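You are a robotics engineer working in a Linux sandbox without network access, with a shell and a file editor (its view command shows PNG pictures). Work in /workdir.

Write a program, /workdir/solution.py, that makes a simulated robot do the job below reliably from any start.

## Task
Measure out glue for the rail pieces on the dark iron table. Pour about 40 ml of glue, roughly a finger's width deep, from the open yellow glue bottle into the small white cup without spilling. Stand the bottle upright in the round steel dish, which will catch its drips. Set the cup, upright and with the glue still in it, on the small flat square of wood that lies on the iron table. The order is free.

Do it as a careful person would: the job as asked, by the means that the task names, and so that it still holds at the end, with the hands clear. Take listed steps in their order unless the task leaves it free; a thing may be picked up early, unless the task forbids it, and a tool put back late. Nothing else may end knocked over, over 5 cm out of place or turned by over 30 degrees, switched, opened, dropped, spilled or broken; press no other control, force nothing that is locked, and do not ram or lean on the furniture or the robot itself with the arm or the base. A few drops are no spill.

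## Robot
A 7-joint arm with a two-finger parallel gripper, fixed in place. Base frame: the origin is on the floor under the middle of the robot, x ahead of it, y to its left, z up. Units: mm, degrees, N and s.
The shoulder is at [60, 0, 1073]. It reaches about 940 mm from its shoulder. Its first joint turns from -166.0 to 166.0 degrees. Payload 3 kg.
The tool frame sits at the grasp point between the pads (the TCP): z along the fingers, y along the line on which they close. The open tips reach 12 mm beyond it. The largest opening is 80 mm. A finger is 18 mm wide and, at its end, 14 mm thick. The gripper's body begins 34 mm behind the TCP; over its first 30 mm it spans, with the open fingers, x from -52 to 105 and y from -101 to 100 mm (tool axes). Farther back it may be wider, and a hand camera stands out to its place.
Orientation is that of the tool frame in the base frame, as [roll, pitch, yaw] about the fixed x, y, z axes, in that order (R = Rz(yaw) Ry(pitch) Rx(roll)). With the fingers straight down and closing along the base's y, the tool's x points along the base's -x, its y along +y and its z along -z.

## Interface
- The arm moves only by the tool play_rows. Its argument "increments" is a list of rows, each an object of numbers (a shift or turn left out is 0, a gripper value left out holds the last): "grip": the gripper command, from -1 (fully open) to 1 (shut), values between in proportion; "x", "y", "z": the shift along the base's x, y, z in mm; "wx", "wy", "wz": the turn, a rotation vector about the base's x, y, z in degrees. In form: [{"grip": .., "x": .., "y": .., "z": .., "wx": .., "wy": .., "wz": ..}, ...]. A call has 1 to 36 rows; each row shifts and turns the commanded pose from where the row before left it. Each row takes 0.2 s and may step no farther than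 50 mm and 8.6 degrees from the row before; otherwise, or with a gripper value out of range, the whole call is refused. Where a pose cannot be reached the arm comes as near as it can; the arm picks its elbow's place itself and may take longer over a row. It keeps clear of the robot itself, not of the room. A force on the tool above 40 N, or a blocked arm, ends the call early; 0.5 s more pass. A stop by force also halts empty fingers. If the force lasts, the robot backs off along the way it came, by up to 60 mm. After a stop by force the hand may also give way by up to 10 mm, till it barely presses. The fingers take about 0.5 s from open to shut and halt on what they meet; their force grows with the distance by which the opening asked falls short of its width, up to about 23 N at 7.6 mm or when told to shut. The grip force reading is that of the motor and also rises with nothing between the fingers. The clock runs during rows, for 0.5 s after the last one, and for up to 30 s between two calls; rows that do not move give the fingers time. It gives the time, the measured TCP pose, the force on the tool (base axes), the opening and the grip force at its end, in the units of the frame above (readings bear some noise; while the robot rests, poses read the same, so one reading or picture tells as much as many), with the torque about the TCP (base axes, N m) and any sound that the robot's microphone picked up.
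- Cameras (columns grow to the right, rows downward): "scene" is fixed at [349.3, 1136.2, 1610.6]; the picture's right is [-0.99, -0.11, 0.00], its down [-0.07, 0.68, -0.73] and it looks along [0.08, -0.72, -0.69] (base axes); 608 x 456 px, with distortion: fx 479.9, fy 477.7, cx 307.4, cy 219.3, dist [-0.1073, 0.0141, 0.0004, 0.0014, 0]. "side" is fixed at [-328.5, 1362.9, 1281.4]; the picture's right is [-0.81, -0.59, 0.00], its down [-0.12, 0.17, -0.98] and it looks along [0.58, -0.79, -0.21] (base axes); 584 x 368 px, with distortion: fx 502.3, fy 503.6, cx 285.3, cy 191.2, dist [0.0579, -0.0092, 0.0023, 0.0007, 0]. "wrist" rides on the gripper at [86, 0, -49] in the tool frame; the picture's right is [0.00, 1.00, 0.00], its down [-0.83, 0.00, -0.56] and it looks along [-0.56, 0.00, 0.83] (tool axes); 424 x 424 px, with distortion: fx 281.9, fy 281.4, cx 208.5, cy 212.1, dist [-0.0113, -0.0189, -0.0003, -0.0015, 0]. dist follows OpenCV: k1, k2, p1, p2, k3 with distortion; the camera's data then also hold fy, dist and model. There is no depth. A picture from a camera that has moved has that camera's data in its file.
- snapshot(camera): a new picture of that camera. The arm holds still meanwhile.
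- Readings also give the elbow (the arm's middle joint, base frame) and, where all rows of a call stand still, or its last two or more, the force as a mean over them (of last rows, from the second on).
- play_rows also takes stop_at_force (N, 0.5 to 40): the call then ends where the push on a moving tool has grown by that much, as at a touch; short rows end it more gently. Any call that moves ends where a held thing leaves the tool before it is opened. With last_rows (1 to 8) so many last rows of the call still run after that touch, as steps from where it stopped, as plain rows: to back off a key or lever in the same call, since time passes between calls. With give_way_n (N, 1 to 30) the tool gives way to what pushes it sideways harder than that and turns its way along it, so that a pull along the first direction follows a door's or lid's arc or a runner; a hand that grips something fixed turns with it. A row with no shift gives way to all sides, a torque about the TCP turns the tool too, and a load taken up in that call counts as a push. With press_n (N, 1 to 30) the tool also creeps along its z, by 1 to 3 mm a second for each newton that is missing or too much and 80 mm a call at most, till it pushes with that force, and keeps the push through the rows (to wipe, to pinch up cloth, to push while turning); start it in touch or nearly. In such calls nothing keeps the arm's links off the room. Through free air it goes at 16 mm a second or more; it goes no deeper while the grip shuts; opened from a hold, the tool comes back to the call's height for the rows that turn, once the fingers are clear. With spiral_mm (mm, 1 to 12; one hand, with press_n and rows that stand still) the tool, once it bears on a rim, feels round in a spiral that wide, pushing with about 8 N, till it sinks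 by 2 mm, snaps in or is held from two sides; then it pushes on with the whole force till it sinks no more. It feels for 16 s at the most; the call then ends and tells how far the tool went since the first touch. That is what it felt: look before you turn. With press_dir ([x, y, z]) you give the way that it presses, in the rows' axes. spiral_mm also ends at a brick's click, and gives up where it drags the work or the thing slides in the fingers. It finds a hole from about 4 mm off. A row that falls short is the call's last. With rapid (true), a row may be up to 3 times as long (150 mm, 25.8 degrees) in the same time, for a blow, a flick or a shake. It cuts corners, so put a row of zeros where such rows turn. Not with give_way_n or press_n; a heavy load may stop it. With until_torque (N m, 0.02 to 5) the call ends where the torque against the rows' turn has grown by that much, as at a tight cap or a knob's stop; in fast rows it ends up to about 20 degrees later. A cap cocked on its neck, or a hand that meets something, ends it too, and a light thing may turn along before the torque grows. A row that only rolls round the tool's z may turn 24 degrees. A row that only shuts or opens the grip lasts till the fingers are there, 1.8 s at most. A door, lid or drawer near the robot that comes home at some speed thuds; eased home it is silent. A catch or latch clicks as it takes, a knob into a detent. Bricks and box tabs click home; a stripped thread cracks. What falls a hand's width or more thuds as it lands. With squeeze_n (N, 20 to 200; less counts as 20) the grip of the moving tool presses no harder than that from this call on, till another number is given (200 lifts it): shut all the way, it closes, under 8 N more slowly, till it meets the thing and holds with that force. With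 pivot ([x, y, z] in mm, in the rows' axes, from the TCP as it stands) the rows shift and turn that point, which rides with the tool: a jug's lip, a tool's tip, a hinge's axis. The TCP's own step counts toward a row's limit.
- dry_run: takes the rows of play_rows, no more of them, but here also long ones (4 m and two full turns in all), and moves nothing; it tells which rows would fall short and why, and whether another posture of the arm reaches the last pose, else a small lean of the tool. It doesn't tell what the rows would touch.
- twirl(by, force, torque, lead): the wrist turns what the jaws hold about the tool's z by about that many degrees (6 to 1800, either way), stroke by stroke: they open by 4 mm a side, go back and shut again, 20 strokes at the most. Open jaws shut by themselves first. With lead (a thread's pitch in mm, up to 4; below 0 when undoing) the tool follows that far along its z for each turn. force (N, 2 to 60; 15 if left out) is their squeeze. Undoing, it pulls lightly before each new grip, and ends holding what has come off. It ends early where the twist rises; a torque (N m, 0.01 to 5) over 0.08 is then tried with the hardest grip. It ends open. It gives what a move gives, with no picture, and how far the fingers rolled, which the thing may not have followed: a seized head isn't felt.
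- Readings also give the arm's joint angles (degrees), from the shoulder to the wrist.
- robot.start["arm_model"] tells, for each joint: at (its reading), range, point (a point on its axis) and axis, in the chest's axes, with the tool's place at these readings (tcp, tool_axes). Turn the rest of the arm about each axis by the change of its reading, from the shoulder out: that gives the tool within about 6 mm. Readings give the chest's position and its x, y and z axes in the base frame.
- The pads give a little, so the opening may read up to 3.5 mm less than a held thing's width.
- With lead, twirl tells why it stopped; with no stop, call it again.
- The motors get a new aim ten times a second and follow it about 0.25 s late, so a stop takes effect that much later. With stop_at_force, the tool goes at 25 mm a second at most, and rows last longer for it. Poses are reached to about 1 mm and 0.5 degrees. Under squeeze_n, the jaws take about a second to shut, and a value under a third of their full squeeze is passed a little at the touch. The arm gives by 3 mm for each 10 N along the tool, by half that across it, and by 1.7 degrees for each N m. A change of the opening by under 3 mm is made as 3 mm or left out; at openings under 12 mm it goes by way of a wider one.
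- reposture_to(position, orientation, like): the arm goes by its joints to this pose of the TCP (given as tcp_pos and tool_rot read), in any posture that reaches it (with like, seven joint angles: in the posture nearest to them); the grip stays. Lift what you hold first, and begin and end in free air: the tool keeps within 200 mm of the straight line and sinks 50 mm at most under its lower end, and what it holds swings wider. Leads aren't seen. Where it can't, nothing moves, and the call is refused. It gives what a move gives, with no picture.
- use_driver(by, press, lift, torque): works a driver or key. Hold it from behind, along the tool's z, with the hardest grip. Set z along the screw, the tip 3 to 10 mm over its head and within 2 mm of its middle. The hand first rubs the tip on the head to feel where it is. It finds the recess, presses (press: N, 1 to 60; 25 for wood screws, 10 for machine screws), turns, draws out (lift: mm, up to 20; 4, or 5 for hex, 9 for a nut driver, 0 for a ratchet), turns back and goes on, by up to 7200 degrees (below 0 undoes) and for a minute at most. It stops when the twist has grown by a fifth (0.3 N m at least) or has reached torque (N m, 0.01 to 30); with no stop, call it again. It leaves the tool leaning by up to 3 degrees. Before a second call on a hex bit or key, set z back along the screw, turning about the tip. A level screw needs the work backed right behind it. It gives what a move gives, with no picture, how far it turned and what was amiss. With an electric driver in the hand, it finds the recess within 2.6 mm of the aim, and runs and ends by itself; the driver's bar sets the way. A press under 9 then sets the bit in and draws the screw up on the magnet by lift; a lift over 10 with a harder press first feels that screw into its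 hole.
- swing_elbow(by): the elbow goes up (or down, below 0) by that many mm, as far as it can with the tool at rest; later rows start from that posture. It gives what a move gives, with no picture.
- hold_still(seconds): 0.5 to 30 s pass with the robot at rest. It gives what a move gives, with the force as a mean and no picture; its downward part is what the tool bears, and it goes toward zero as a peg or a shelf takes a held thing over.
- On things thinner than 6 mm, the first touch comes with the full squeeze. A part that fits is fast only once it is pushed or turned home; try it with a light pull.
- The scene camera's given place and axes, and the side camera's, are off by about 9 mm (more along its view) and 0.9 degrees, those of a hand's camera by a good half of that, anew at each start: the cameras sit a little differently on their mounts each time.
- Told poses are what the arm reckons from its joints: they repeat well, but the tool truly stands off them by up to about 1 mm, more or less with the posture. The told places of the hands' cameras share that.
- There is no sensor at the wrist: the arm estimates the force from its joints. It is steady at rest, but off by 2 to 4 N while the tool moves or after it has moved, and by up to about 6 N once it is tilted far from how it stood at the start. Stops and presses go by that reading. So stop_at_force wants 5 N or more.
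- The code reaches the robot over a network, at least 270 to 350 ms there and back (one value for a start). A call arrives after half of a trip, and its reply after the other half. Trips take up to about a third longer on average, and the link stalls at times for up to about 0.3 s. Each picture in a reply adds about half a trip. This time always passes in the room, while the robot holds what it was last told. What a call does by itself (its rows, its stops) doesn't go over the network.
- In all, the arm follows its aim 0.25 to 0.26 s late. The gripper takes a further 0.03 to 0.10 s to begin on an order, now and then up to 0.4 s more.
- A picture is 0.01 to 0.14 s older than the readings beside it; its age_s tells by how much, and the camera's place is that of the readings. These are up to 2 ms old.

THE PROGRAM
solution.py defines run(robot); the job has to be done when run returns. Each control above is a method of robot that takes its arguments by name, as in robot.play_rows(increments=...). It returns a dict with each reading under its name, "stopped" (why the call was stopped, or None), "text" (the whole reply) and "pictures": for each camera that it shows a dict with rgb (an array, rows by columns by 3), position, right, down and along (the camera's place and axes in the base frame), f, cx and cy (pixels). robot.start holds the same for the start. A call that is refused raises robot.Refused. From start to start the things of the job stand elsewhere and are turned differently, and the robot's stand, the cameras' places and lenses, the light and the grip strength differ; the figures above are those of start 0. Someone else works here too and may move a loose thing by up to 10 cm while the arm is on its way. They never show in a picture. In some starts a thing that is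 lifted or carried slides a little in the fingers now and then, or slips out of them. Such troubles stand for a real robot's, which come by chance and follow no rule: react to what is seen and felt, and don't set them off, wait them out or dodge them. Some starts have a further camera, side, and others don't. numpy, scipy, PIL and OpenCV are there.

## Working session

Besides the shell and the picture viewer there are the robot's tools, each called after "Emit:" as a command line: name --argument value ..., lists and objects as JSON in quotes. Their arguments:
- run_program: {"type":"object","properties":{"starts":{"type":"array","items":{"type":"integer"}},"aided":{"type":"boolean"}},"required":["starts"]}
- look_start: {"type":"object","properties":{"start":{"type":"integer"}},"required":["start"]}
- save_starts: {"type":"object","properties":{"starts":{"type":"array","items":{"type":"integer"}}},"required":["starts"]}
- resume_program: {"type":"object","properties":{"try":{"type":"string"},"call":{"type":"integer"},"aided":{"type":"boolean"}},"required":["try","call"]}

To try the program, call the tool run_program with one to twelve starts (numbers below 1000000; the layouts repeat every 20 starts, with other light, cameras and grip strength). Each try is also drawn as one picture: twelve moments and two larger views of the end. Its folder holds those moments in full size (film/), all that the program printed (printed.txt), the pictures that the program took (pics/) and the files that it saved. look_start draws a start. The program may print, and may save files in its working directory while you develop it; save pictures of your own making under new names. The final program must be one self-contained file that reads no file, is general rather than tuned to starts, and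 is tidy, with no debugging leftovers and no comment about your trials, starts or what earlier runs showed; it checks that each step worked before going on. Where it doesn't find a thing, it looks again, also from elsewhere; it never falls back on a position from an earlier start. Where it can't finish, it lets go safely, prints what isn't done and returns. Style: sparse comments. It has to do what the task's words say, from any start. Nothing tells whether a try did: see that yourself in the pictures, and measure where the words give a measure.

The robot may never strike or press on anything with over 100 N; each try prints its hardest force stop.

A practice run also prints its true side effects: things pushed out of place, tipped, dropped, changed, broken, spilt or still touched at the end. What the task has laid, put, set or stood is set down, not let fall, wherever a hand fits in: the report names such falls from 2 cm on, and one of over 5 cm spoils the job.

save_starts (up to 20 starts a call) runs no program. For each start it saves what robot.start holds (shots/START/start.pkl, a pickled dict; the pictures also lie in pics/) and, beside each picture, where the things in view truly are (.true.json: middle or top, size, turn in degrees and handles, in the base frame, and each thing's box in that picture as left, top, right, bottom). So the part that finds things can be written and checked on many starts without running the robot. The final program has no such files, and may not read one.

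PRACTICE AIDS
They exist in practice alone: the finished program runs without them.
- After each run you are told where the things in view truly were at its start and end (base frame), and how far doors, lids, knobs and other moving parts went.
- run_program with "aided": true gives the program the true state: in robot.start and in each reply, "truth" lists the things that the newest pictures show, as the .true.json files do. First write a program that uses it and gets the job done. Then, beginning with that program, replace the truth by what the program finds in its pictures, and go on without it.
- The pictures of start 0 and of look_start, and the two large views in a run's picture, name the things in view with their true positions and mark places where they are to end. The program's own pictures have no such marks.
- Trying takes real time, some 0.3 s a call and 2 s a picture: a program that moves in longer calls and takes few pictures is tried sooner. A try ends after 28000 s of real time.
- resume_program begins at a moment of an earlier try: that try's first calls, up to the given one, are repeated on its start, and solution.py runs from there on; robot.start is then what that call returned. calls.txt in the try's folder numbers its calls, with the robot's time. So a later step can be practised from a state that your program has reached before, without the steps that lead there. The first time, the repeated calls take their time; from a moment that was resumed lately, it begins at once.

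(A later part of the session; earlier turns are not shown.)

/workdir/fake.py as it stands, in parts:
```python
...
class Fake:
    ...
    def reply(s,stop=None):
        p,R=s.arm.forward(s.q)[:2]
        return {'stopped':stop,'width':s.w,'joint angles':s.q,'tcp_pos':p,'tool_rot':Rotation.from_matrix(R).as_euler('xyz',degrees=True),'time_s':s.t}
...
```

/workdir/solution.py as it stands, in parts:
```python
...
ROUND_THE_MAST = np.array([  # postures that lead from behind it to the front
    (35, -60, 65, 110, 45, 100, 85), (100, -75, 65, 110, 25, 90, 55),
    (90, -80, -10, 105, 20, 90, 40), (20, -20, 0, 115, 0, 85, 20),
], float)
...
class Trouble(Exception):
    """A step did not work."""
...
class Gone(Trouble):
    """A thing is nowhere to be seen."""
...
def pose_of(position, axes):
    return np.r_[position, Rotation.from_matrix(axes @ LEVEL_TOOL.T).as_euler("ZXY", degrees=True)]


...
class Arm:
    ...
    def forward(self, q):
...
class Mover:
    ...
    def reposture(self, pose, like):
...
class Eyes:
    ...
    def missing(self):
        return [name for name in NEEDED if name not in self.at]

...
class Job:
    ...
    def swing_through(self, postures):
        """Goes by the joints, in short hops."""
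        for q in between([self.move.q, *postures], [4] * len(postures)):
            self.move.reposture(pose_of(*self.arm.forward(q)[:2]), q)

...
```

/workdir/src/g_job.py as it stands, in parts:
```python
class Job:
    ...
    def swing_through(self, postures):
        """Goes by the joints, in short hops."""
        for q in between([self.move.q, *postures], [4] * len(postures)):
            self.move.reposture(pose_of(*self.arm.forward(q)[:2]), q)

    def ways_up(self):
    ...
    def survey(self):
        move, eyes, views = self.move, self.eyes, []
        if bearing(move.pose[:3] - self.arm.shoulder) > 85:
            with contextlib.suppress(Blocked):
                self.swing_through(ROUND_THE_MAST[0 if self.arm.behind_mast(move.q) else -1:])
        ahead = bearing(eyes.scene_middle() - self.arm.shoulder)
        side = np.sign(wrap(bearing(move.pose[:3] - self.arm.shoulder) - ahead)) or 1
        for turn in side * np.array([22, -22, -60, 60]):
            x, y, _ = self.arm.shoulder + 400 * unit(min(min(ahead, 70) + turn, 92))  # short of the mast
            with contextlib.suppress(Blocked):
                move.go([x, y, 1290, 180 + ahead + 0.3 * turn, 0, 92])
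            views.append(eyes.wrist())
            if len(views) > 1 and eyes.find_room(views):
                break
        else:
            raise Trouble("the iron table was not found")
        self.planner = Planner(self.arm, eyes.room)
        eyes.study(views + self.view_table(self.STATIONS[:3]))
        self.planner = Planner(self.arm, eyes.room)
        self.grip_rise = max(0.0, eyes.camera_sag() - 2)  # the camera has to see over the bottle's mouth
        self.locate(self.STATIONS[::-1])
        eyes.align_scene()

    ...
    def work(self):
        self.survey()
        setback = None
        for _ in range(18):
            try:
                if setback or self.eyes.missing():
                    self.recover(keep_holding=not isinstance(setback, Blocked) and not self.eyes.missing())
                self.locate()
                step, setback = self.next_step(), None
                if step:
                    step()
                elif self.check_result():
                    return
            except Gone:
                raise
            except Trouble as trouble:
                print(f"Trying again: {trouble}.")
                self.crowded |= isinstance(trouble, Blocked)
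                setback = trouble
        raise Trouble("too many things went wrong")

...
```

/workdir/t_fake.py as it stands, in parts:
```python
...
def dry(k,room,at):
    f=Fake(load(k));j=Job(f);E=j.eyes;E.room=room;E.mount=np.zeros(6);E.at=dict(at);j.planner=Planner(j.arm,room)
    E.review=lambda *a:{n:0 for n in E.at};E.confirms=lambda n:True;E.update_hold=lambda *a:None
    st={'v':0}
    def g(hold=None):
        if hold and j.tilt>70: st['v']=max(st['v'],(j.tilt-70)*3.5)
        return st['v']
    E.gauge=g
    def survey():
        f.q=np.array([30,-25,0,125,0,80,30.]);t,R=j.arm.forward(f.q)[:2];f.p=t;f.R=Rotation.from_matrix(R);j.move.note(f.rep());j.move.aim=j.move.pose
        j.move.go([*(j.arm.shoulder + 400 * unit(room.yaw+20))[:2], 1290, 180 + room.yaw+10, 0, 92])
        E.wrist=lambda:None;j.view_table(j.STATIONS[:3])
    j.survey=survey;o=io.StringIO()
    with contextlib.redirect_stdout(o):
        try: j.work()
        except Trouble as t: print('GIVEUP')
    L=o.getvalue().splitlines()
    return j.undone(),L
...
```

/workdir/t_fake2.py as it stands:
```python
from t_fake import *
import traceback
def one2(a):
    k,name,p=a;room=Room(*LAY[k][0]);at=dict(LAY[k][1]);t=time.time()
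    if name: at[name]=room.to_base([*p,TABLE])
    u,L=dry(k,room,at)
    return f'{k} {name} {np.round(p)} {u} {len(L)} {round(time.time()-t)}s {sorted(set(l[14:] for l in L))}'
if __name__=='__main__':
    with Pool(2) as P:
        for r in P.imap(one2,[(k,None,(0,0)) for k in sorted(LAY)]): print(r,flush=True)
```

Emit:
run_program --starts '[2396,2196,2136,2256]' --aided true

```text
start 2396: the program ran to its end; ended at 42 s after 16 calls; force stops 0; side effects: none; picture: runs/047_start2396/film.png
truly, at the start (base frame, mm): glue bottle middle [322.0, 783.0, 944.0], turned -111.0 degrees; glue cup middle [212.0, 651.0, 886.0], turned -83.0 degrees; steel parts dish middle [-11.0, 697.0, 881.0], turned 131.0 degrees; rail offcut middle [89.0, 540.0, 870.0], turned 37.0 degrees; fence lock lever middle [-6.0, 285.0, 777.0], turned to -0.0 degrees (shut 0.0, open 75.0)
truly, at the end (base frame, mm): glue bottle middle [322.0, 783.0, 944.0], turned -111.0 degrees; glue cup middle [212.0, 651.0, 886.0], turned -83.0 degrees; steel parts dish middle [-11.0, 697.0, 881.0], turned 131.0 degrees; rail offcut middle [89.0, 540.0, 870.0], turned 37.0 degrees; red nozzle cover middle [387.0, 561.0, 907.0], turned 135.0 degrees; fence middle [348.0, 640.0, 891.0], slid to 0.0 (shut -920.0, open 570.0); nozzle cap middle [387.0, 561.0, 886.0], turned 135.0 degrees; middle bar clamp pull pin middle [616.0, 619.0, 964.0], slid to -0.0 (shut 0.0, open 7.0); upper right bar clamp tail stop middle [331.0, 917.0, 986.0], slid to 0.0 (shut -337.0, open 180.0)
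truly, parts that move: fence lock lever turns from 0 (shut) to 75 (open) degrees: -0 at the start, -0 to -0 on the way, -0 at the end; fence slides from -920 (shut) to 570 (open) mm: 0 at the start, 0 to 0 on the way, 0 at the end; upper right bar clamp tail stop slides from -337 (shut) to 180 (open) mm: 0 at the start, 0 to 0 on the way, 0 at the end; upper right bar clamp pull pin slides from 0 (shut) to 7 (open) mm: -0 at the start, -0 to -0 on the way, -0 at the end; middle bar clamp pull pin slides from 0 (shut) to 7 (open) mm: -0 at the start, -0 to -0 on the way, -0 at the end
{'bottle': array([321., 782., 860.]), 'cup': array([211., 651., 860.]), 'dish': array([-11., 696., 860.]), 'wood': array([ 88., 541., 860.]), 'jar': array([179., 917., 860.])} 34.9
Giving up: test over.
Not done: the cup is not on the wood; the cup holds 0 ml of glue; the bottle is not in the dish.

start 2196: the program ran to its end; ended at 65 s after 28 calls; force stops 0; side effects: none; picture: runs/047_start2196/film.png
truly, at the start (base frame, mm): glue bottle middle [322.0, 783.0, 944.0], turned -111.0 degrees; glue cup middle [212.0, 651.0, 886.0], turned -83.0 degrees; steel parts dish middle [-11.0, 697.0, 881.0], turned 131.0 degrees; rail offcut middle [89.0, 540.0, 870.0], turned 37.0 degrees
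truly, at the end (base frame, mm): glue bottle middle [322.0, 783.0, 944.0], turned -111.0 degrees; glue cup middle [212.0, 651.0, 886.0], turned -83.0 degrees; steel parts dish middle [-11.0, 697.0, 881.0], turned 131.0 degrees; rail offcut middle [89.0, 540.0, 870.0], turned 37.0 degrees; red nozzle cover middle [387.0, 561.0, 907.0], turned 135.0 degrees; fence middle [348.0, 640.0, 891.0], slid to 0.0 (shut -920.0, open 570.0); nozzle cap middle [387.0, 561.0, 886.0], turned 135.0 degrees; middle bar clamp pull pin middle [616.0, 619.0, 964.0], slid to -0.0 (shut 0.0, open 7.0); upper right bar clamp tail stop middle [331.0, 917.0, 986.0], slid to 0.0 (shut -337.0, open 180.0)
truly, parts that move: upper right bar clamp tail stop slides from -337 (shut) to 180 (open) mm: 0 at the start, 0 to 0 on the way, 0 at the end; fence slides from -920 (shut) to 570 (open) mm: 0 at the start, 0 to 0 on the way, 0 at the end; upper right bar clamp pull pin slides from 0 (shut) to 7 (open) mm: -0 at the start, -0 to -0 on the way, -0 at the end; middle bar clamp pull pin slides from 0 (shut) to 7 (open) mm: -0 at the start, -0 to -0 on the way, -0 at the end
{'bottle': array([321., 783., 860.]), 'cup': array([211., 651., 860.]), 'dish': array([-11., 696., 860.]), 'wood': array([ 89., 541., 860.]), 'jar': array([177., 917., 860.])} 58.8
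Giving up: test over.
Not done: the cup is not on the wood; the cup holds 0 ml of glue; the bottle is not in the dish.

start 2136: the program ran to its end; ended at 41 s after 16 calls; force stops 0; side effects: none; picture: runs/047_start2136/film.png
truly, at the start (base frame, mm): glue bottle middle [322.0, 783.0, 944.0], turned -111.0 degrees; glue cup middle [212.0, 651.0, 886.0], turned -83.0 degrees; steel parts dish middle [-11.0, 697.0, 881.0], turned 131.0 degrees; rail offcut middle [89.0, 540.0, 870.0], turned 37.0 degrees
truly, at the end (base frame, mm): glue bottle middle [322.0, 783.0, 944.0], turned -111.0 degrees; glue cup middle [212.0, 651.0, 886.0], turned -83.0 degrees; steel parts dish middle [-11.0, 697.0, 881.0], turned 131.0 degrees; rail offcut middle [89.0, 540.0, 870.0], turned 37.0 degrees; red nozzle cover middle [387.0, 561.0, 907.0], turned 135.0 degrees; fence middle [348.0, 640.0, 891.0], slid to 0.0 (shut -920.0, open 570.0); nozzle cap middle [387.0, 561.0, 886.0], turned 135.0 degrees; middle bar clamp pull pin middle [616.0, 619.0, 964.0], slid to -0.0 (shut 0.0, open 7.0); upper right bar clamp tail stop middle [331.0, 917.0, 986.0], slid to 0.0 (shut -337.0, open 180.0)
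truly, parts that move: fence slides from -920 (shut) to 570 (open) mm: 0 at the start, 0 to 0 on the way, 0 at the end; upper right bar clamp tail stop slides from -337 (shut) to 180 (open) mm: 0 at the start, 0 to 0 on the way, 0 at the end; upper right bar clamp pull pin slides from 0 (shut) to 7 (open) mm: -0 at the start, -0 to -0 on the way, -0 at the end; middle bar clamp pull pin slides from 0 (shut) to 7 (open) mm: -0 at the start, -0 to -0 on the way, -0 at the end
{'bottle': array([322., 783., 860.]), 'cup': array([212., 651., 860.]), 'dish': array([-10., 697., 860.]), 'wood': array([ 88., 541., 860.]), 'jar': array([180., 919., 860.])} 33.0
Giving up: test over.
Not done: the cup is not on the wood; the cup holds 0 ml of glue; the bottle is not in the dish.

start 2256: the program ran to its end; ended at 1 s after 1 calls; force stops 0; side effects: none; picture: runs/047_start2256/film.png
truly, at the start (base frame, mm): glue bottle middle [322.0, 783.0, 944.0], turned -111.0 degrees; glue cup middle [212.0, 651.0, 886.0], turned -83.0 degrees; steel parts dish middle [-11.0, 697.0, 881.0], turned 131.0 degrees; rail offcut middle [89.0, 540.0, 870.0], turned 37.0 degrees
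truly, at the end (base frame, mm): glue bottle middle [322.0, 783.0, 944.0], turned -111.0 degrees; glue cup middle [212.0, 651.0, 886.0], turned -83.0 degrees; steel parts dish middle [-11.0, 697.0, 881.0], turned 131.0 degrees; rail offcut middle [89.0, 540.0, 870.0], turned 37.0 degrees
Giving up: a change of posture was stopped: the arm was blocked (arm near the robot's body); the commanded pose is now the measured one.
Not done: the cup is not on the wood; the cup holds 0 ml of glue; the bottle is not in the dish.
```

```bash
cd /workdir; cat src/*.py > solution.py; cat >> solution.py <<'EOF'


def run(robot):
    np.set_printoptions(precision=1, suppress=True, linewidth=200)
    j = Job(robot); m = j.move
    print(m.pose, m.q)
    for i in range(3):
        try:
            j.swing_through(ROUND_THE_MAST[-1:]); print("ok", m.q); break
        except Trouble as t:
            print(t, m.pose, m.q, m.reply["contact_force"], m.reply["time_s"])
EOF
```

```text
(no output)
```

Emit:
run_program --starts '[2256]' --aided true

```text
start 2256: the program ran to its end; ended at 8 s after 5 calls; force stops 0; side effects: none; picture: runs/048_start2256/film.png
truly, at the start (base frame, mm): glue bottle middle [322.0, 783.0, 944.0], turned -111.0 degrees; glue cup middle [212.0, 651.0, 886.0], turned -83.0 degrees; steel parts dish middle [-11.0, 697.0, 881.0], turned 131.0 degrees; rail offcut middle [89.0, 540.0, 870.0], turned 37.0 degrees
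truly, at the end (base frame, mm): glue bottle middle [322.0, 783.0, 944.0], turned -111.0 degrees; glue cup middle [212.0, 651.0, 886.0], turned -83.0 degrees; steel parts dish middle [-11.0, 697.0, 881.0], turned 131.0 degrees; rail offcut middle [89.0, 540.0, 870.0], turned 37.0 degrees; bench brush middle [650.0, -127.0, 899.0], turned 139.0 degrees
[   7.9  373.3 1238.5  180.    -0.1   89.9] [ 61.1 -37.2  25.9 124.9  15.4  89.4  82.1]
a change of posture was stopped: the arm was blocked (arm near the robot's body); the commanded pose is now the measured one [  11.4  373.  1238.1  179.9   -0.    90. ] [ 60.5 -37.4  25.9 125.   15.4  89.5  81.6] [-0.1, -1.1, -1.5] 1.0
ok [ 19.3 -20.1   0.5 115.2   0.4  84.8  19.7]
```

```bash
cd /workdir; python - <<'EOF'
def sub(f,*pairs):
    s=open(f).read()
    for a,b in pairs:
        assert s.count(a)==1,(f,a,s.count(a)); s=s.replace(a,b)
    open(f,'w').write(s)
sub('src/g_job.py',
('''            self.move.reposture(pose_of(*self.arm.forward(q)[:2]), q)
''','''            pose = pose_of(*self.arm.forward(q)[:2])
            try:
                self.move.reposture(pose, q)
            except Trouble:  # close to the robot's body a hop can be halted although it leads away
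                self.move.reposture(pose, q)
'''),
('raise Trouble("the iron table was not found")','raise Gone("the iron table was not found")'),
('''        self.survey()
        setback = None
''','''        setback = None
'''),
('''                if setback or self.eyes.missing():
''','''                if self.eyes.mount is None:
                    self.survey()
                elif setback or self.eyes.missing():
'''))
sub('t_fake.py',("E.mount=np.zeros(6);",""),("E.wrist=lambda:None;","E.mount=np.zeros(6);E.wrist=lambda:None;"))
EOF
export OMP_NUM_THREADS=1 OPENBLAS_NUM_THREADS=1; timeout 200 python t_fake2.py | cut -c1-150 | grep -v "\] 0 "; cat src/*.py > solution.py; cp solution.py keep_049.py; awk 'length>120' solution.py | wc -l; rm -rf runs/*/pics
```

```text
12 None [0 0] ['the cup holds 31 ml of glue'] 1 13s ['there is no clear way for the cup to the wood.']
0
```

Emit:
run_program --starts '[3016,3012,3001,3002,3003,3006,3007,3008,3010,3015,3018,3019]'

```text
start 3016: the program ran to its end; ended at 233 s after 166 calls; force stops 0; side effects: none; picture: runs/049_start3016/film.png
truly, at the start (base frame, mm): glue bottle middle [322.0, 783.0, 944.0], turned -111.0 degrees; glue cup middle [212.0, 651.0, 886.0], turned -83.0 degrees; steel parts dish middle [-11.0, 697.0, 881.0], turned 131.0 degrees; rail offcut middle [89.0, 540.0, 870.0], turned 38.0 degrees
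truly, at the end (base frame, mm): glue bottle middle [-13.0, 696.0, 958.0], turned -84.0 degrees; glue cup middle [85.0, 541.0, 906.0], turned -131.0 degrees; steel parts dish middle [-11.0, 697.0, 881.0], turned 131.0 degrees; rail offcut middle [89.0, 540.0, 870.0], turned 38.0 degrees; red nozzle cover middle [387.0, 561.0, 907.0], turned 135.0 degrees; fence middle [348.0, 640.0, 891.0], slid to 0.0 (shut -920.0, open 570.0); oil jar lid middle [120.0, 849.0, 865.0], turned 135.0 degrees; fence lock lever middle [-6.0, 285.0, 777.0], turned to -0.0 degrees (shut 0.0, open 75.0); jar of finishing oil middle [180.0, 923.0, 903.0], turned 135.0 degrees; upper right bar clamp pull pin middle [325.0, 910.0, 934.0], slid to -0.0 (shut 0.0, open 7.0); upper right bar clamp tail stop middle [331.0, 917.0, 986.0], slid to 0.0 (shut -337.0, open 180.0)
truly, parts that move: upper right bar clamp tail stop slides from -337 (shut) to 180 (open) mm: 0 at the start, 0 to 0 on the way, 0 at the end; fence slides from -920 (shut) to 570 (open) mm: 0 at the start, 0 to 0 on the way, 0 at the end; upper right bar clamp pull pin slides from 0 (shut) to 7 (open) mm: -0 at the start, -0 to -0 on the way, -0 at the end; middle bar clamp pull pin slides from 0 (shut) to 7 (open) mm: -0 at the start, -0 to -0 on the way, -0 at the end; fence lock lever turns from 0 (shut) to 75 (open) degrees: -0 at the start, -0 to -0 on the way, -0 at the end; middle bar clamp tail stop slides from -337 (shut) to 180 (open) mm: 0 at the start, 0 to 0 on the way, 0 at the end
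Done, with about 39 ml in the cup.

start 3012: the program ran to its end; ended at 329 s after 206 calls; force stops 0; side effects: none; picture: runs/049_start3012/film.png
truly, at the start (base frame, mm): glue bottle middle [572.0, 414.0, 944.0], turned 16.0 degrees; glue cup middle [687.0, 419.0, 886.0], turned -107.0 degrees; steel parts dish middle [434.0, 580.0, 881.0], turned 117.0 degrees; rail offcut middle [447.0, 385.0, 870.0], turned -5.0 degrees; fence lock lever middle [197.0, 256.0, 777.0], turned to -0.0 degrees (shut 0.0, open 75.0)
truly, at the end (base frame, mm): glue bottle middle [436.0, 582.0, 958.0], turned 1.0 degrees; glue cup middle [447.0, 386.0, 906.0], turned -90.0 degrees; steel parts dish middle [434.0, 580.0, 881.0], turned 117.0 degrees; rail offcut middle [447.0, 385.0, 870.0], turned -5.0 degrees; fence lock lever middle [197.0, 256.0, 777.0], turned to -0.0 degrees (shut 0.0, open 75.0); oil jar lid middle [685.0, 565.0, 865.0], turned 90.0 degrees; fence middle [699.0, 256.0, 891.0], slid to 0.0 (shut -920.0, open 570.0); red nozzle cover middle [670.0, 173.0, 907.0], turned 90.0 degrees; nozzle cap middle [670.0, 173.0, 886.0], turned 90.0 degrees; wax sponge middle [600.0, 730.0, 876.0]
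truly, parts that move: fence lock lever turns from 0 (shut) to 75 (open) degrees: -0 at the start, -0 to -0 on the way, -0 at the end; upper right bar clamp tail stop slides from -337 (shut) to 180 (open) mm: 0 at the start, 0 to 0 on the way, 0 at the end; fence slides from -920 (shut) to 570 (open) mm: 0 at the start, 0 to 0 on the way, 0 at the end; upper right bar clamp pull pin slides from 0 (shut) to 7 (open) mm: -0 at the start, -0 to -0 on the way, -0 at the end; middle bar clamp pull pin slides from 0 (shut) to 7 (open) mm: -0 at the start, -0 to -0 on the way, -0 at the end; middle bar clamp tail stop slides from -337 (shut) to 180 (open) mm: 0 at the start, 0 to 0 on the way, 0 at the end
Trying again: there is no clear way for the cup to the wood.
Trying again: there is nowhere to put the cup.
Done, with about 42 ml in the cup.

start 3001: the program ran to its end; ended at 174 s after 129 calls; force stops 0; side effects: none; picture: runs/049_start3001/film.png
truly, at the start (base frame, mm): glue bottle middle [764.0, -305.0, 944.0], turned -128.0 degrees; glue cup middle [660.0, -215.0, 886.0], turned 134.0 degrees; steel parts dish middle [701.0, 30.0, 881.0], turned 70.0 degrees; rail offcut middle [500.0, -29.0, 870.0], turned -88.0 degrees; red nozzle cover middle [561.0, -387.0, 907.0], turned 45.0 degrees; fence middle [640.0, -348.0, 891.0], slid to 0.0 (shut -920.0, open 570.0); nozzle cap middle [561.0, -387.0, 886.0], turned 45.0 degrees
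truly, at the end (base frame, mm): glue bottle middle [702.0, 24.0, 958.0], turned -36.0 degrees; glue cup middle [503.0, -29.0, 906.0], turned 139.0 degrees; steel parts dish middle [701.0, 30.0, 881.0], turned 70.0 degrees; rail offcut middle [500.0, -29.0, 870.0], turned -88.0 degrees; red nozzle cover middle [561.0, -387.0, 907.0], turned 45.0 degrees; fence middle [640.0, -348.0, 891.0], slid to 0.0 (shut -920.0, open 570.0); fence lock lever middle [285.0, 6.0, 777.0], turned to -0.0 degrees (shut 0.0, open 75.0); oil jar lid middle [849.0, -120.0, 865.0], turned 45.0 degrees; jar of finishing oil middle [923.0, -180.0, 903.0], turned 45.0 degrees
truly, parts that move: fence slides from -920 (shut) to 570 (open) mm: 0 at the start, 0 to 0 on the way, 0 at the end; upper right bar clamp tail stop slides from -337 (shut) to 180 (open) mm: 0 at the start, 0 to 0 on the way, 0 at the end; upper right bar clamp pull pin slides from 0 (shut) to 7 (open) mm: -0 at the start, -0 to -0 on the way, -0 at the end; middle bar clamp pull pin slides from 0 (shut) to 7 (open) mm: -0 at the start, -0 to -0 on the way, -0 at the end; fence lock lever turns from 0 (shut) to 75 (open) degrees: -0 at the start, -0 to -0 on the way, -0 at the end; middle bar clamp tail stop slides from -337 (shut) to 180 (open) mm: 0 at the start, 0 to 0 on the way, 0 at the end
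Done, with about 36 ml in the cup.

start 3002: the program ran to its end; ended at 264 s after 180 calls; force stops 0; side effects: none; picture: runs/049_start3002/film.png
truly, at the start (base frame, mm): glue bottle middle [848.0, 370.0, 944.0], turned -179.0 degrees; glue cup middle [635.0, 406.0, 886.0], turned -64.0 degrees; steel parts dish middle [542.0, 595.0, 881.0], turned 87.0 degrees; rail offcut middle [443.0, 421.0, 870.0], turned -101.0 degrees; fence lock lever middle [197.0, 256.0, 777.0], turned to -0.0 degrees (shut 0.0, open 75.0)
truly, at the end (base frame, mm): glue bottle middle [543.0, 591.0, 958.0], turned -147.0 degrees; glue cup middle [444.0, 424.0, 906.0], turned -62.0 degrees; steel parts dish middle [542.0, 595.0, 881.0], turned 87.0 degrees; rail offcut middle [443.0, 421.0, 870.0], turned -101.0 degrees; fence middle [699.0, 256.0, 891.0], slid to 0.0 (shut -920.0, open 570.0); red nozzle cover middle [670.0, 173.0, 907.0], turned 90.0 degrees; nozzle cap middle [670.0, 173.0, 886.0], turned 90.0 degrees; fence lock lever middle [197.0, 256.0, 777.0], turned to -0.0 degrees (shut 0.0, open 75.0); oil jar lid middle [685.0, 565.0, 865.0], turned 90.0 degrees; jar of finishing oil middle [780.0, 575.0, 903.0], turned 90.0 degrees; wax sponge middle [600.0, 730.0, 876.0]; oil brush middle [745.0, 650.0, 868.0], turned 178.0 degrees; upper right bar clamp pull pin middle [873.0, 464.0, 934.0], slid to -0.0 (shut 0.0, open 7.0); upper right bar clamp tail stop middle [882.0, 464.0, 986.0], slid to 0.0 (shut -337.0, open 180.0)
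truly, parts that move: fence lock lever turns from 0 (shut) to 75 (open) degrees: -0 at the start, -0 to -0 on the way, -0 at the end; upper right bar clamp tail stop slides from -337 (shut) to 180 (open) mm: 0 at the start, 0 to 0 on the way, 0 at the end; fence slides from -920 (shut) to 570 (open) mm: 0 at the start, 0 to 0 on the way, 0 at the end; upper right bar clamp pull pin slides from 0 (shut) to 7 (open) mm: -0 at the start, -0 to -0 on the way, -0 at the end; middle bar clamp pull pin slides from 0 (shut) to 7 (open) mm: -0 at the start, -0 to -0 on the way, -0 at the end; middle bar clamp tail stop slides from -337 (shut) to 180 (open) mm: 0 at the start, 0 to 0 on the way, 0 at the end; right bar clamp pull pin slides from 0 (shut) to 7 (open) mm: -0 at the start, -0 to -0 on the way, -0 at the end; right bar clamp tail stop slides from -337 (shut) to 180 (open) mm: 0 at the start, 0 to 0 on the way, 0 at the end
Done, with about 40 ml in the cup.

start 3003: the program ran to its end; ended at 199 s after 151 calls; force stops 0; side effects: none; picture: runs/049_start3003/film.png
truly, at the start (base frame, mm): glue bottle middle [787.0, -329.0, 944.0], turned 84.0 degrees; glue cup middle [700.0, -255.0, 886.0], turned 110.0 degrees; steel parts dish middle [699.0, 95.0, 881.0], turned 123.0 degrees; rail offcut middle [577.0, -112.0, 870.0], turned -144.0 degrees
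truly, at the end (base frame, mm): glue bottle middle [699.0, 103.0, 958.0], turned 180.0 degrees; glue cup middle [577.0, -110.0, 906.0], turned 113.0 degrees; steel parts dish middle [699.0, 95.0, 881.0], turned 123.0 degrees; rail offcut middle [577.0, -112.0, 870.0], turned -144.0 degrees; fence middle [640.0, -348.0, 891.0], slid to 0.0 (shut -920.0, open 570.0); red nozzle cover middle [560.0, -387.0, 907.0], turned 45.0 degrees; nozzle cap middle [560.0, -387.0, 886.0], turned 45.0 degrees; oil jar lid middle [849.0, -120.0, 865.0], turned 45.0 degrees; jar of finishing oil middle [923.0, -181.0, 903.0], turned 45.0 degrees; upper right bar clamp pull pin middle [910.0, -325.0, 934.0], slid to -0.0 (shut 0.0, open 7.0); upper right bar clamp tail stop middle [917.0, -331.0, 986.0], slid to 0.0 (shut -337.0, open 180.0); fence lock lever middle [285.0, 6.0, 777.0], turned to -0.0 degrees (shut 0.0, open 75.0); oil brush middle [951.0, -103.0, 868.0], turned 133.0 degrees; middle bar clamp pull pin middle [619.0, -616.0, 964.0], slid to -0.0 (shut 0.0, open 7.0); middle bar clamp tail stop middle [625.0, -623.0, 912.0], slid to 0.0 (shut -337.0, open 180.0); wax sponge middle [905.0, 56.0, 876.0]
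truly, parts that move: upper right bar clamp tail stop slides from -337 (shut) to 180 (open) mm: 0 at the start, 0 to 0 on the way, 0 at the end; fence slides from -920 (shut) to 570 (open) mm: 0 at the start, 0 to 0 on the way, 0 at the end; upper right bar clamp pull pin slides from 0 (shut) to 7 (open) mm: -0 at the start, -0 to -0 on the way, -0 at the end; middle bar clamp pull pin slides from 0 (shut) to 7 (open) mm: -0 at the start, -0 to -0 on the way, -0 at the end; middle bar clamp tail stop slides from -337 (shut) to 180 (open) mm: 0 at the start, 0 to 0 on the way, 0 at the end; fence lock lever turns from 0 (shut) to 75 (open) degrees: -0 at the start, -0 to -0 on the way, -0 at the end
Done, with about 43 ml in the cup.

start 3006: the program ran to its end; ended at 331 s after 222 calls; force stops 0; side effects: none; picture: runs/049_start3006/film.png
truly, at the start (base frame, mm): glue bottle middle [867.0, 372.0, 944.0], turned 154.0 degrees; glue cup middle [427.0, 498.0, 886.0], turned 74.0 degrees; steel parts dish middle [588.0, 550.0, 881.0], turned 90.0 degrees; rail offcut middle [472.0, 375.0, 870.0], turned 63.0 degrees; red nozzle cover middle [720.0, 173.0, 907.0], turned 90.0 degrees; nozzle cap middle [720.0, 173.0, 886.0], turned 90.0 degrees; fence middle [749.0, 256.0, 891.0], slid to 0.0 (shut -920.0, open 570.0); middle bar clamp pull pin middle [923.0, 52.0, 964.0], slid to -0.0 (shut 0.0, open 7.0)
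truly, at the end (base frame, mm): glue bottle middle [589.0, 553.0, 958.0], turned -148.0 degrees; glue cup middle [475.0, 377.0, 906.0], turned 77.0 degrees; steel parts dish middle [588.0, 550.0, 881.0], turned 90.0 degrees; rail offcut middle [472.0, 375.0, 870.0], turned 63.0 degrees; red nozzle cover middle [720.0, 173.0, 907.0], turned 90.0 degrees; fence middle [749.0, 256.0, 891.0], slid to 0.0 (shut -920.0, open 570.0); nozzle cap middle [720.0, 173.0, 886.0], turned 90.0 degrees; fence lock lever middle [247.0, 256.0, 777.0], turned to -0.0 degrees (shut 0.0, open 75.0); oil jar lid middle [735.0, 565.0, 865.0], turned 90.0 degrees
truly, parts that move: fence slides from -920 (shut) to 570 (open) mm: 0 at the start, 0 to 0 on the way, 0 at the end; middle bar clamp pull pin slides from 0 (shut) to 7 (open) mm: -0 at the start, -0 to -0 on the way, -0 at the end; upper right bar clamp tail stop slides from -337 (shut) to 180 (open) mm: 0 at the start, 0 to 0 on the way, 0 at the end; upper right bar clamp pull pin slides from 0 (shut) to 7 (open) mm: -0 at the start, -0 to -0 on the way, -0 at the end; fence lock lever turns from 0 (shut) to 75 (open) degrees: -0 at the start, -0 to -0 on the way, -0 at the end; middle bar clamp tail stop slides from -337 (shut) to 180 (open) mm: 0 at the start, 0 to 0 on the way, 0 at the end
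Trying again: a move was stopped: stopped in row 6: the held thing left the tool; the commanded pose is now the measured one.
Trying again: a move was stopped: stopped in row 7: the held thing left the tool; the commanded pose is now the measured one.
Trying again: a move was stopped: stopped in row 6: the held thing left the tool; the commanded pose is now the measured one.
Done, with about 40 ml in the cup.

start 3007: the program ran to its end; ended at 253 s after 178 calls; force stops 0; side effects: none; picture: runs/049_start3007/film.png
truly, at the start (base frame, mm): glue bottle middle [811.0, 163.0, 944.0], turned 122.0 degrees; glue cup middle [717.0, 370.0, 886.0], turned 94.0 degrees; steel parts dish middle [551.0, 468.0, 881.0], turned -97.0 degrees; rail offcut middle [406.0, 570.0, 870.0], turned -9.0 degrees; fence lock lever middle [247.0, 256.0, 777.0], turned to -0.0 degrees (shut 0.0, open 75.0); red nozzle cover middle [720.0, 173.0, 907.0], turned 90.0 degrees
truly, at the end (base frame, mm): glue bottle middle [552.0, 461.0, 958.0], turned -163.0 degrees; glue cup middle [403.0, 570.0, 906.0], turned 119.0 degrees; steel parts dish middle [551.0, 468.0, 881.0], turned -97.0 degrees; rail offcut middle [406.0, 570.0, 870.0], turned -9.0 degrees; fence lock lever middle [247.0, 256.0, 777.0], turned to -0.0 degrees (shut 0.0, open 75.0); oil jar lid middle [735.0, 565.0, 865.0], turned 90.0 degrees; wax sponge middle [650.0, 730.0, 876.0]; fence middle [749.0, 256.0, 891.0], slid to 0.0 (shut -920.0, open 570.0)
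truly, parts that move: fence lock lever turns from 0 (shut) to 75 (open) degrees: -0 at the start, -0 to -0 on the way, -0 at the end; upper right bar clamp tail stop slides from -337 (shut) to 180 (open) mm: 0 at the start, 0 to 0 on the way, 0 at the end; fence slides from -920 (shut) to 570 (open) mm: 0 at the start, 0 to 0 on the way, 0 at the end; upper right bar clamp pull pin slides from 0 (shut) to 7 (open) mm: -0 at the start, -0 to -0 on the way, -0 at the end; middle bar clamp pull pin slides from 0 (shut) to 7 (open) mm: -0 at the start, -0 to -0 on the way, -0 at the end; middle bar clamp tail stop slides from -337 (shut) to 180 (open) mm: 0 at the start, 0 to 0 on the way, 0 at the end
Trying again: there is no clear way to the cup.
Done, with about 43 ml in the cup.

start 3008: the program ran to its end; ended at 201 s after 146 calls; force stops 0; side effects: none; picture: runs/049_start3008/film.png
truly, at the start (base frame, mm): glue bottle middle [714.0, 372.0, 944.0], turned 69.0 degrees; glue cup middle [581.0, 356.0, 886.0], turned 105.0 degrees; steel parts dish middle [397.0, 571.0, 881.0], turned 51.0 degrees; rail offcut middle [429.0, 385.0, 870.0], turned -86.0 degrees; fence lock lever middle [197.0, 256.0, 777.0], turned to -0.0 degrees (shut 0.0, open 75.0)
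truly, at the end (base frame, mm): glue bottle middle [397.0, 574.0, 958.0], turned 20.0 degrees; glue cup middle [428.0, 388.0, 906.0], turned 107.0 degrees; steel parts dish middle [397.0, 571.0, 881.0], turned 51.0 degrees; rail offcut middle [429.0, 385.0, 870.0], turned -86.0 degrees; fence lock lever middle [197.0, 256.0, 777.0], turned to -0.0 degrees (shut 0.0, open 75.0); fence middle [699.0, 256.0, 891.0], slid to -0.0 (shut -920.0, open 570.0); oil jar lid middle [685.0, 565.0, 865.0], turned 90.0 degrees; red nozzle cover middle [670.0, 173.0, 907.0], turned 90.0 degrees
truly, parts that move: fence lock lever turns from 0 (shut) to 75 (open) degrees: -0 at the start, -0 to -0 on the way, -0 at the end; upper right bar clamp tail stop slides from -337 (shut) to 180 (open) mm: 0 at the start, 0 to 0 on the way, 0 at the end; fence slides from -920 (shut) to 570 (open) mm: -0 at the start, -0 to -0 on the way, -0 at the end; upper right bar clamp pull pin slides from 0 (shut) to 7 (open) mm: -0 at the start, -0 to -0 on the way, -0 at the end; middle bar clamp pull pin slides from 0 (shut) to 7 (open) mm: -0 at the start, -0 to -0 on the way, -0 at the end; middle bar clamp tail stop slides from -337 (shut) to 180 (open) mm: 0 at the start, 0 to 0 on the way, 0 at the end
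Done, with about 43 ml in the cup.

start 3010: the program ran to its end; ended at 188 s after 144 calls; force stops 0; side effects: none; picture: runs/049_start3010/film.png
truly, at the start (base frame, mm): glue bottle middle [694.0, -248.0, 944.0], turned -100.0 degrees; glue cup middle [659.0, -69.0, 886.0], turned 154.0 degrees; steel parts dish middle [721.0, 109.0, 881.0], turned 29.0 degrees; rail offcut middle [554.0, 49.0, 870.0], turned -30.0 degrees
truly, at the end (base frame, mm): glue bottle middle [722.0, 107.0, 958.0], turned -100.0 degrees; glue cup middle [554.0, 52.0, 906.0], turned 156.0 degrees; steel parts dish middle [721.0, 109.0, 881.0], turned 29.0 degrees; rail offcut middle [554.0, 49.0, 870.0], turned -30.0 degrees; fence lock lever middle [285.0, 6.0, 777.0], turned to -0.0 degrees (shut 0.0, open 75.0); wax sponge middle [905.0, 56.0, 876.0]; oil jar lid middle [849.0, -120.0, 865.0], turned 45.0 degrees
truly, parts that move: upper right bar clamp tail stop slides from -337 (shut) to 180 (open) mm: 0 at the start, 0 to 0 on the way, 0 at the end; fence slides from -920 (shut) to 570 (open) mm: 0 at the start, 0 to 0 on the way, 0 at the end; upper right bar clamp pull pin slides from 0 (shut) to 7 (open) mm: -0 at the start, -0 to -0 on the way, -0 at the end; middle bar clamp pull pin slides from 0 (shut) to 7 (open) mm: -0 at the start, -0 to -0 on the way, -0 at the end; fence lock lever turns from 0 (shut) to 75 (open) degrees: -0 at the start, -0 to -0 on the way, -0 at the end; middle bar clamp tail stop slides from -337 (shut) to 180 (open) mm: 0 at the start, 0 to 0 on the way, 0 at the end
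Done, with about 43 ml in the cup.

start 3015: the program ran to its end; ended at 186 s after 142 calls; force stops 0; side effects: none; picture: runs/049_start3015/film.png
truly, at the start (base frame, mm): glue bottle middle [706.0, -255.0, 944.0], turned -151.0 degrees; glue cup middle [642.0, -124.0, 886.0], turned 144.0 degrees; steel parts dish middle [695.0, 120.0, 881.0], turned 37.0 degrees; rail offcut middle [485.0, -16.0, 870.0], turned -36.0 degrees; red nozzle cover middle [561.0, -387.0, 907.0], turned 45.0 degrees; nozzle cap middle [561.0, -387.0, 886.0], turned 45.0 degrees; fence middle [640.0, -348.0, 891.0], slid to 0.0 (shut -920.0, open 570.0)
truly, at the end (base frame, mm): glue bottle middle [694.0, 123.0, 958.0], turned 161.0 degrees; glue cup middle [487.0, -13.0, 906.0], turned 148.0 degrees; steel parts dish middle [695.0, 119.0, 881.0], turned 37.0 degrees; rail offcut middle [485.0, -16.0, 870.0], turned -36.0 degrees; fence lock lever middle [285.0, 6.0, 777.0], turned to -0.0 degrees (shut 0.0, open 75.0); oil jar lid middle [849.0, -120.0, 865.0], turned 45.0 degrees; wax sponge middle [905.0, 57.0, 876.0]
truly, parts that move: fence slides from -920 (shut) to 570 (open) mm: 0 at the start, 0 to 0 on the way, 0 at the end; upper right bar clamp tail stop slides from -337 (shut) to 180 (open) mm: 0 at the start, 0 to 0 on the way, 0 at the end; upper right bar clamp pull pin slides from 0 (shut) to 7 (open) mm: -0 at the start, -0 to -0 on the way, -0 at the end; fence lock lever turns from 0 (shut) to 75 (open) degrees: -0 at the start, -0 to -0 on the way, -0 at the end; middle bar clamp tail stop slides from -337 (shut) to 180 (open) mm: 0 at the start, 0 to 0 on the way, 0 at the end
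Done, with about 44 ml in the cup.

start 3018: the program ran to its end; ended at 112 s after 64 calls; force stops 0; side effects: none; picture: runs/049_start3018/film.png
truly, at the start (base frame, mm): glue bottle middle [770.0, -312.0, 944.0], turned 21.0 degrees; glue cup middle [730.0, -201.0, 886.0], turned 129.0 degrees; steel parts dish middle [692.0, 45.0, 881.0], turned 110.0 degrees; rail offcut middle [543.0, -74.0, 870.0], turned 165.0 degrees
truly, at the end (base frame, mm): glue bottle middle [691.0, 45.0, 958.0], turned 57.0 degrees; glue cup middle [826.0, -211.0, 886.0], turned 127.0 degrees; steel parts dish middle [692.0, 45.0, 881.0], turned 110.0 degrees; rail offcut middle [543.0, -74.0, 870.0], turned 165.0 degrees
truly, parts that move: upper right bar clamp tail stop slides from -337 (shut) to 180 (open) mm: 0 at the start, 0 to 0 on the way, 0 at the end; fence slides from -920 (shut) to 570 (open) mm: 0 at the start, 0 to 0 on the way, 0 at the end; upper right bar clamp pull pin slides from 0 (shut) to 7 (open) mm: -0 at the start, -0 to -0 on the way, -0 at the end; middle bar clamp pull pin slides from 0 (shut) to 7 (open) mm: -0 at the start, -0 to -0 on the way, -0 at the end; middle bar clamp tail stop slides from -337 (shut) to 180 (open) mm: 0 at the start, 0 to 0 on the way, 0 at the end
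Trying again: there is no clear way to the cup.
Trying again: there is no clear way to the cup.
Trying again: there is no clear way to the cup.
Trying again: there is no clear way to the cup.
Trying again: there is no clear way to the cup.
Trying again: there is no clear way to the cup.
Trying again: there is no clear way to the cup.
Trying again: there is no clear way to the cup.
Trying again: there is no clear way to the cup.
Trying again: there is no clear way to the cup.
Trying again: there is no clear way to the cup.
Trying again: there is no clear way to the cup.
Trying again: there is no clear way to the cup.
Trying again: there is no clear way to the cup.
Trying again: there is no clear way to the cup.
Trying again: there is no clear way to the cup.
Trying again: there is no clear way to the cup.
Giving up: too many things went wrong.
Not done: the cup is not on the wood; the cup holds 0 ml of glue.

start 3019: the program ran to its end; ended at 283 s after 217 calls; force stops 0; side effects: none; picture: runs/049_start3019/film.png
truly, at the start (base frame, mm): glue bottle middle [799.0, -356.0, 944.0], turned -39.0 degrees; glue cup middle [685.0, -200.0, 886.0], turned 73.0 degrees; steel parts dish middle [696.0, 68.0, 881.0], turned -149.0 degrees; rail offcut middle [489.0, -30.0, 870.0], turned -60.0 degrees
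truly, at the end (base frame, mm): glue bottle middle [696.0, 69.0, 958.0], turned 41.0 degrees; glue cup middle [491.0, -29.0, 906.0], turned 72.0 degrees; steel parts dish middle [696.0, 68.0, 881.0], turned -149.0 degrees; rail offcut middle [489.0, -30.0, 870.0], turned -60.0 degrees; red nozzle cover middle [561.0, -387.0, 907.0], turned 45.0 degrees; fence middle [640.0, -348.0, 891.0], slid to 0.0 (shut -920.0, open 570.0); nozzle cap middle [561.0, -387.0, 886.0], turned 45.0 degrees; fence lock lever middle [285.0, 6.0, 777.0], turned to -0.0 degrees (shut 0.0, open 75.0); oil jar lid middle [849.0, -120.0, 865.0], turned 45.0 degrees
truly, parts that move: upper right bar clamp tail stop slides from -337 (shut) to 180 (open) mm: 0 at the start, 0 to 0 on the way, 0 at the end; fence slides from -920 (shut) to 570 (open) mm: 0 at the start, 0 to 0 on the way, 0 at the end; upper right bar clamp pull pin slides from 0 (shut) to 7 (open) mm: -0 at the start, -0 to -0 on the way, -0 at the end; middle bar clamp pull pin slides from 0 (shut) to 7 (open) mm: -0 at the start, -0 to -0 on the way, -0 at the end; fence lock lever turns from 0 (shut) to 75 (open) degrees: -0 at the start, -0 to -0 on the way, -0 at the end; middle bar clamp tail stop slides from -337 (shut) to 180 (open) mm: 0 at the start, 0 to 0 on the way, 0 at the end
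Done, with about 41 ml in the cup.
```

```bash
cd /workdir && ls && ls runs | tail -20 && wc -l src/*.py && cat src/*.py | diff - solution.py && echo same
```

```text
__pycache__
a1.txt
a2.txt
ba.py
ba14.pkl
carve.py
dangle.pkl
dev.py
exp1.py
exp2.py
exp3.py
exp_cfg.py
f.txt
f1.txt
f2.txt
fake.py
ft.sh
h5.png
held_28.pkl
held_s.pkl
keep709
keep_010.py
keep_011.py
keep_013.py
keep_014.py
keep_022.py
keep_024.py
keep_028.py
keep_029.py
keep_030.py
keep_034.py
keep_049.py
kin.py
lay20.pkl
lib.py
meas.py
mk_held.py
mont.py
ortho.py
ov.py
p_new.txt
p_old.txt
pics
pm.py
res_cfg.py
runs
shots
showlog.py
sm.pkl
so.py
solution.py
sp.py
src
src_033
start0
surv.pkl
t_709.py
t_709b.py
t_709c.py
t_709d.py
t_b.py
t_b2.py
t_bind.py
t_c.py
t_c2.py
t_cb.py
t_close.py
t_cup.py
t_dbg.py
t_est.py
t_fake.py
t_fake10.py
t_fake2.py
t_fake3.py
t_fake4.py
t_fake5.py
t_fake6.py
t_fake7.py
t_fake8.py
t_fake9.py
t_fr.py
t_g2.py
t_g3.py
t_gauge.py
t_geo.py
t_h10.py
t_h11.py
t_h2.py
t_h20.py
t_h21.py
t_h22.py
t_h3.py
t_h4.py
t_h5.py
t_h6.py
t_h7.py
t_h8.py
t_h9.py
t_held.py
t_lay.py
t_lv.py
t_map.py
t_p.py
t_pics.py
t_post.py
t_post2.py
t_post3.py
t_prep.py
t_reg.py
t_rev.py
t_rim.py
t_seek.py
t_th.py
t_unw.py
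t_unw2.py
t_unw3.py
t_unw4.py
t_v.py
t_wash.py
tab.py
v
v1.py
v2.py
v3.py
v4.py
vol.py
wire.py
z_aided.py
z_dump.py
z_exp.py
z_log.py
z_res.py
z_surv.py
043_start956
044_start1016
044_start976
047_start2136
047_start2196
047_start2256
047_start2396
048_start2256
049_start3001
049_start3002
049_start3003
049_start3006
049_start3007
049_start3008
049_start3010
049_start3012
049_start3015
049_start3016
049_start3018
049_start3019
  245 src/a_model.py
  206 src/b_see.py
  165 src/bb_things.py
  134 src/c_plan.py
   75 src/d_move.py
   58 src/e_grasp.py
  263 src/f_eyes.py
  492 src/g_job.py
 1638 total
same
```

```bash
cd /workdir && ls runs/049_start3018 runs/049_start3018/film && cat runs/049_start3018/printed.txt
```

```text
runs/049_start3018:
calls.txt
film
film.png
pics
printed.txt
solution.py

runs/049_start3018/film:
00_0s.png
01_17s.png
02_30s.png
03_37s.png
04_45s.png
05_58s.png
06_69s.png
07_75s.png
08_81s.png
09_91s.png
10_104s.png
11_112s.png
Trying again: there is no clear way to the cup.
Trying again: there is no clear way to the cup.
Trying again: there is no clear way to the cup.
Trying again: there is no clear way to the cup.
Trying again: there is no clear way to the cup.
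Trying again: there is no clear way to the cup.
Trying again: there is no clear way to the cup.
Trying again: there is no clear way to the cup.
Trying again: there is no clear way to the cup.
Trying again: there is no clear way to the cup.
Trying again: there is no clear way to the cup.
Trying again: there is no clear way to the cup.
Trying again: there is no clear way to the cup.
Trying again: there is no clear way to the cup.
Trying again: there is no clear way to the cup.
Trying again: there is no clear way to the cup.
Trying again: there is no clear way to the cup.
Giving up: too many things went wrong.
Not done: the cup is not on the wood; the cup holds 0 ml of glue.
```

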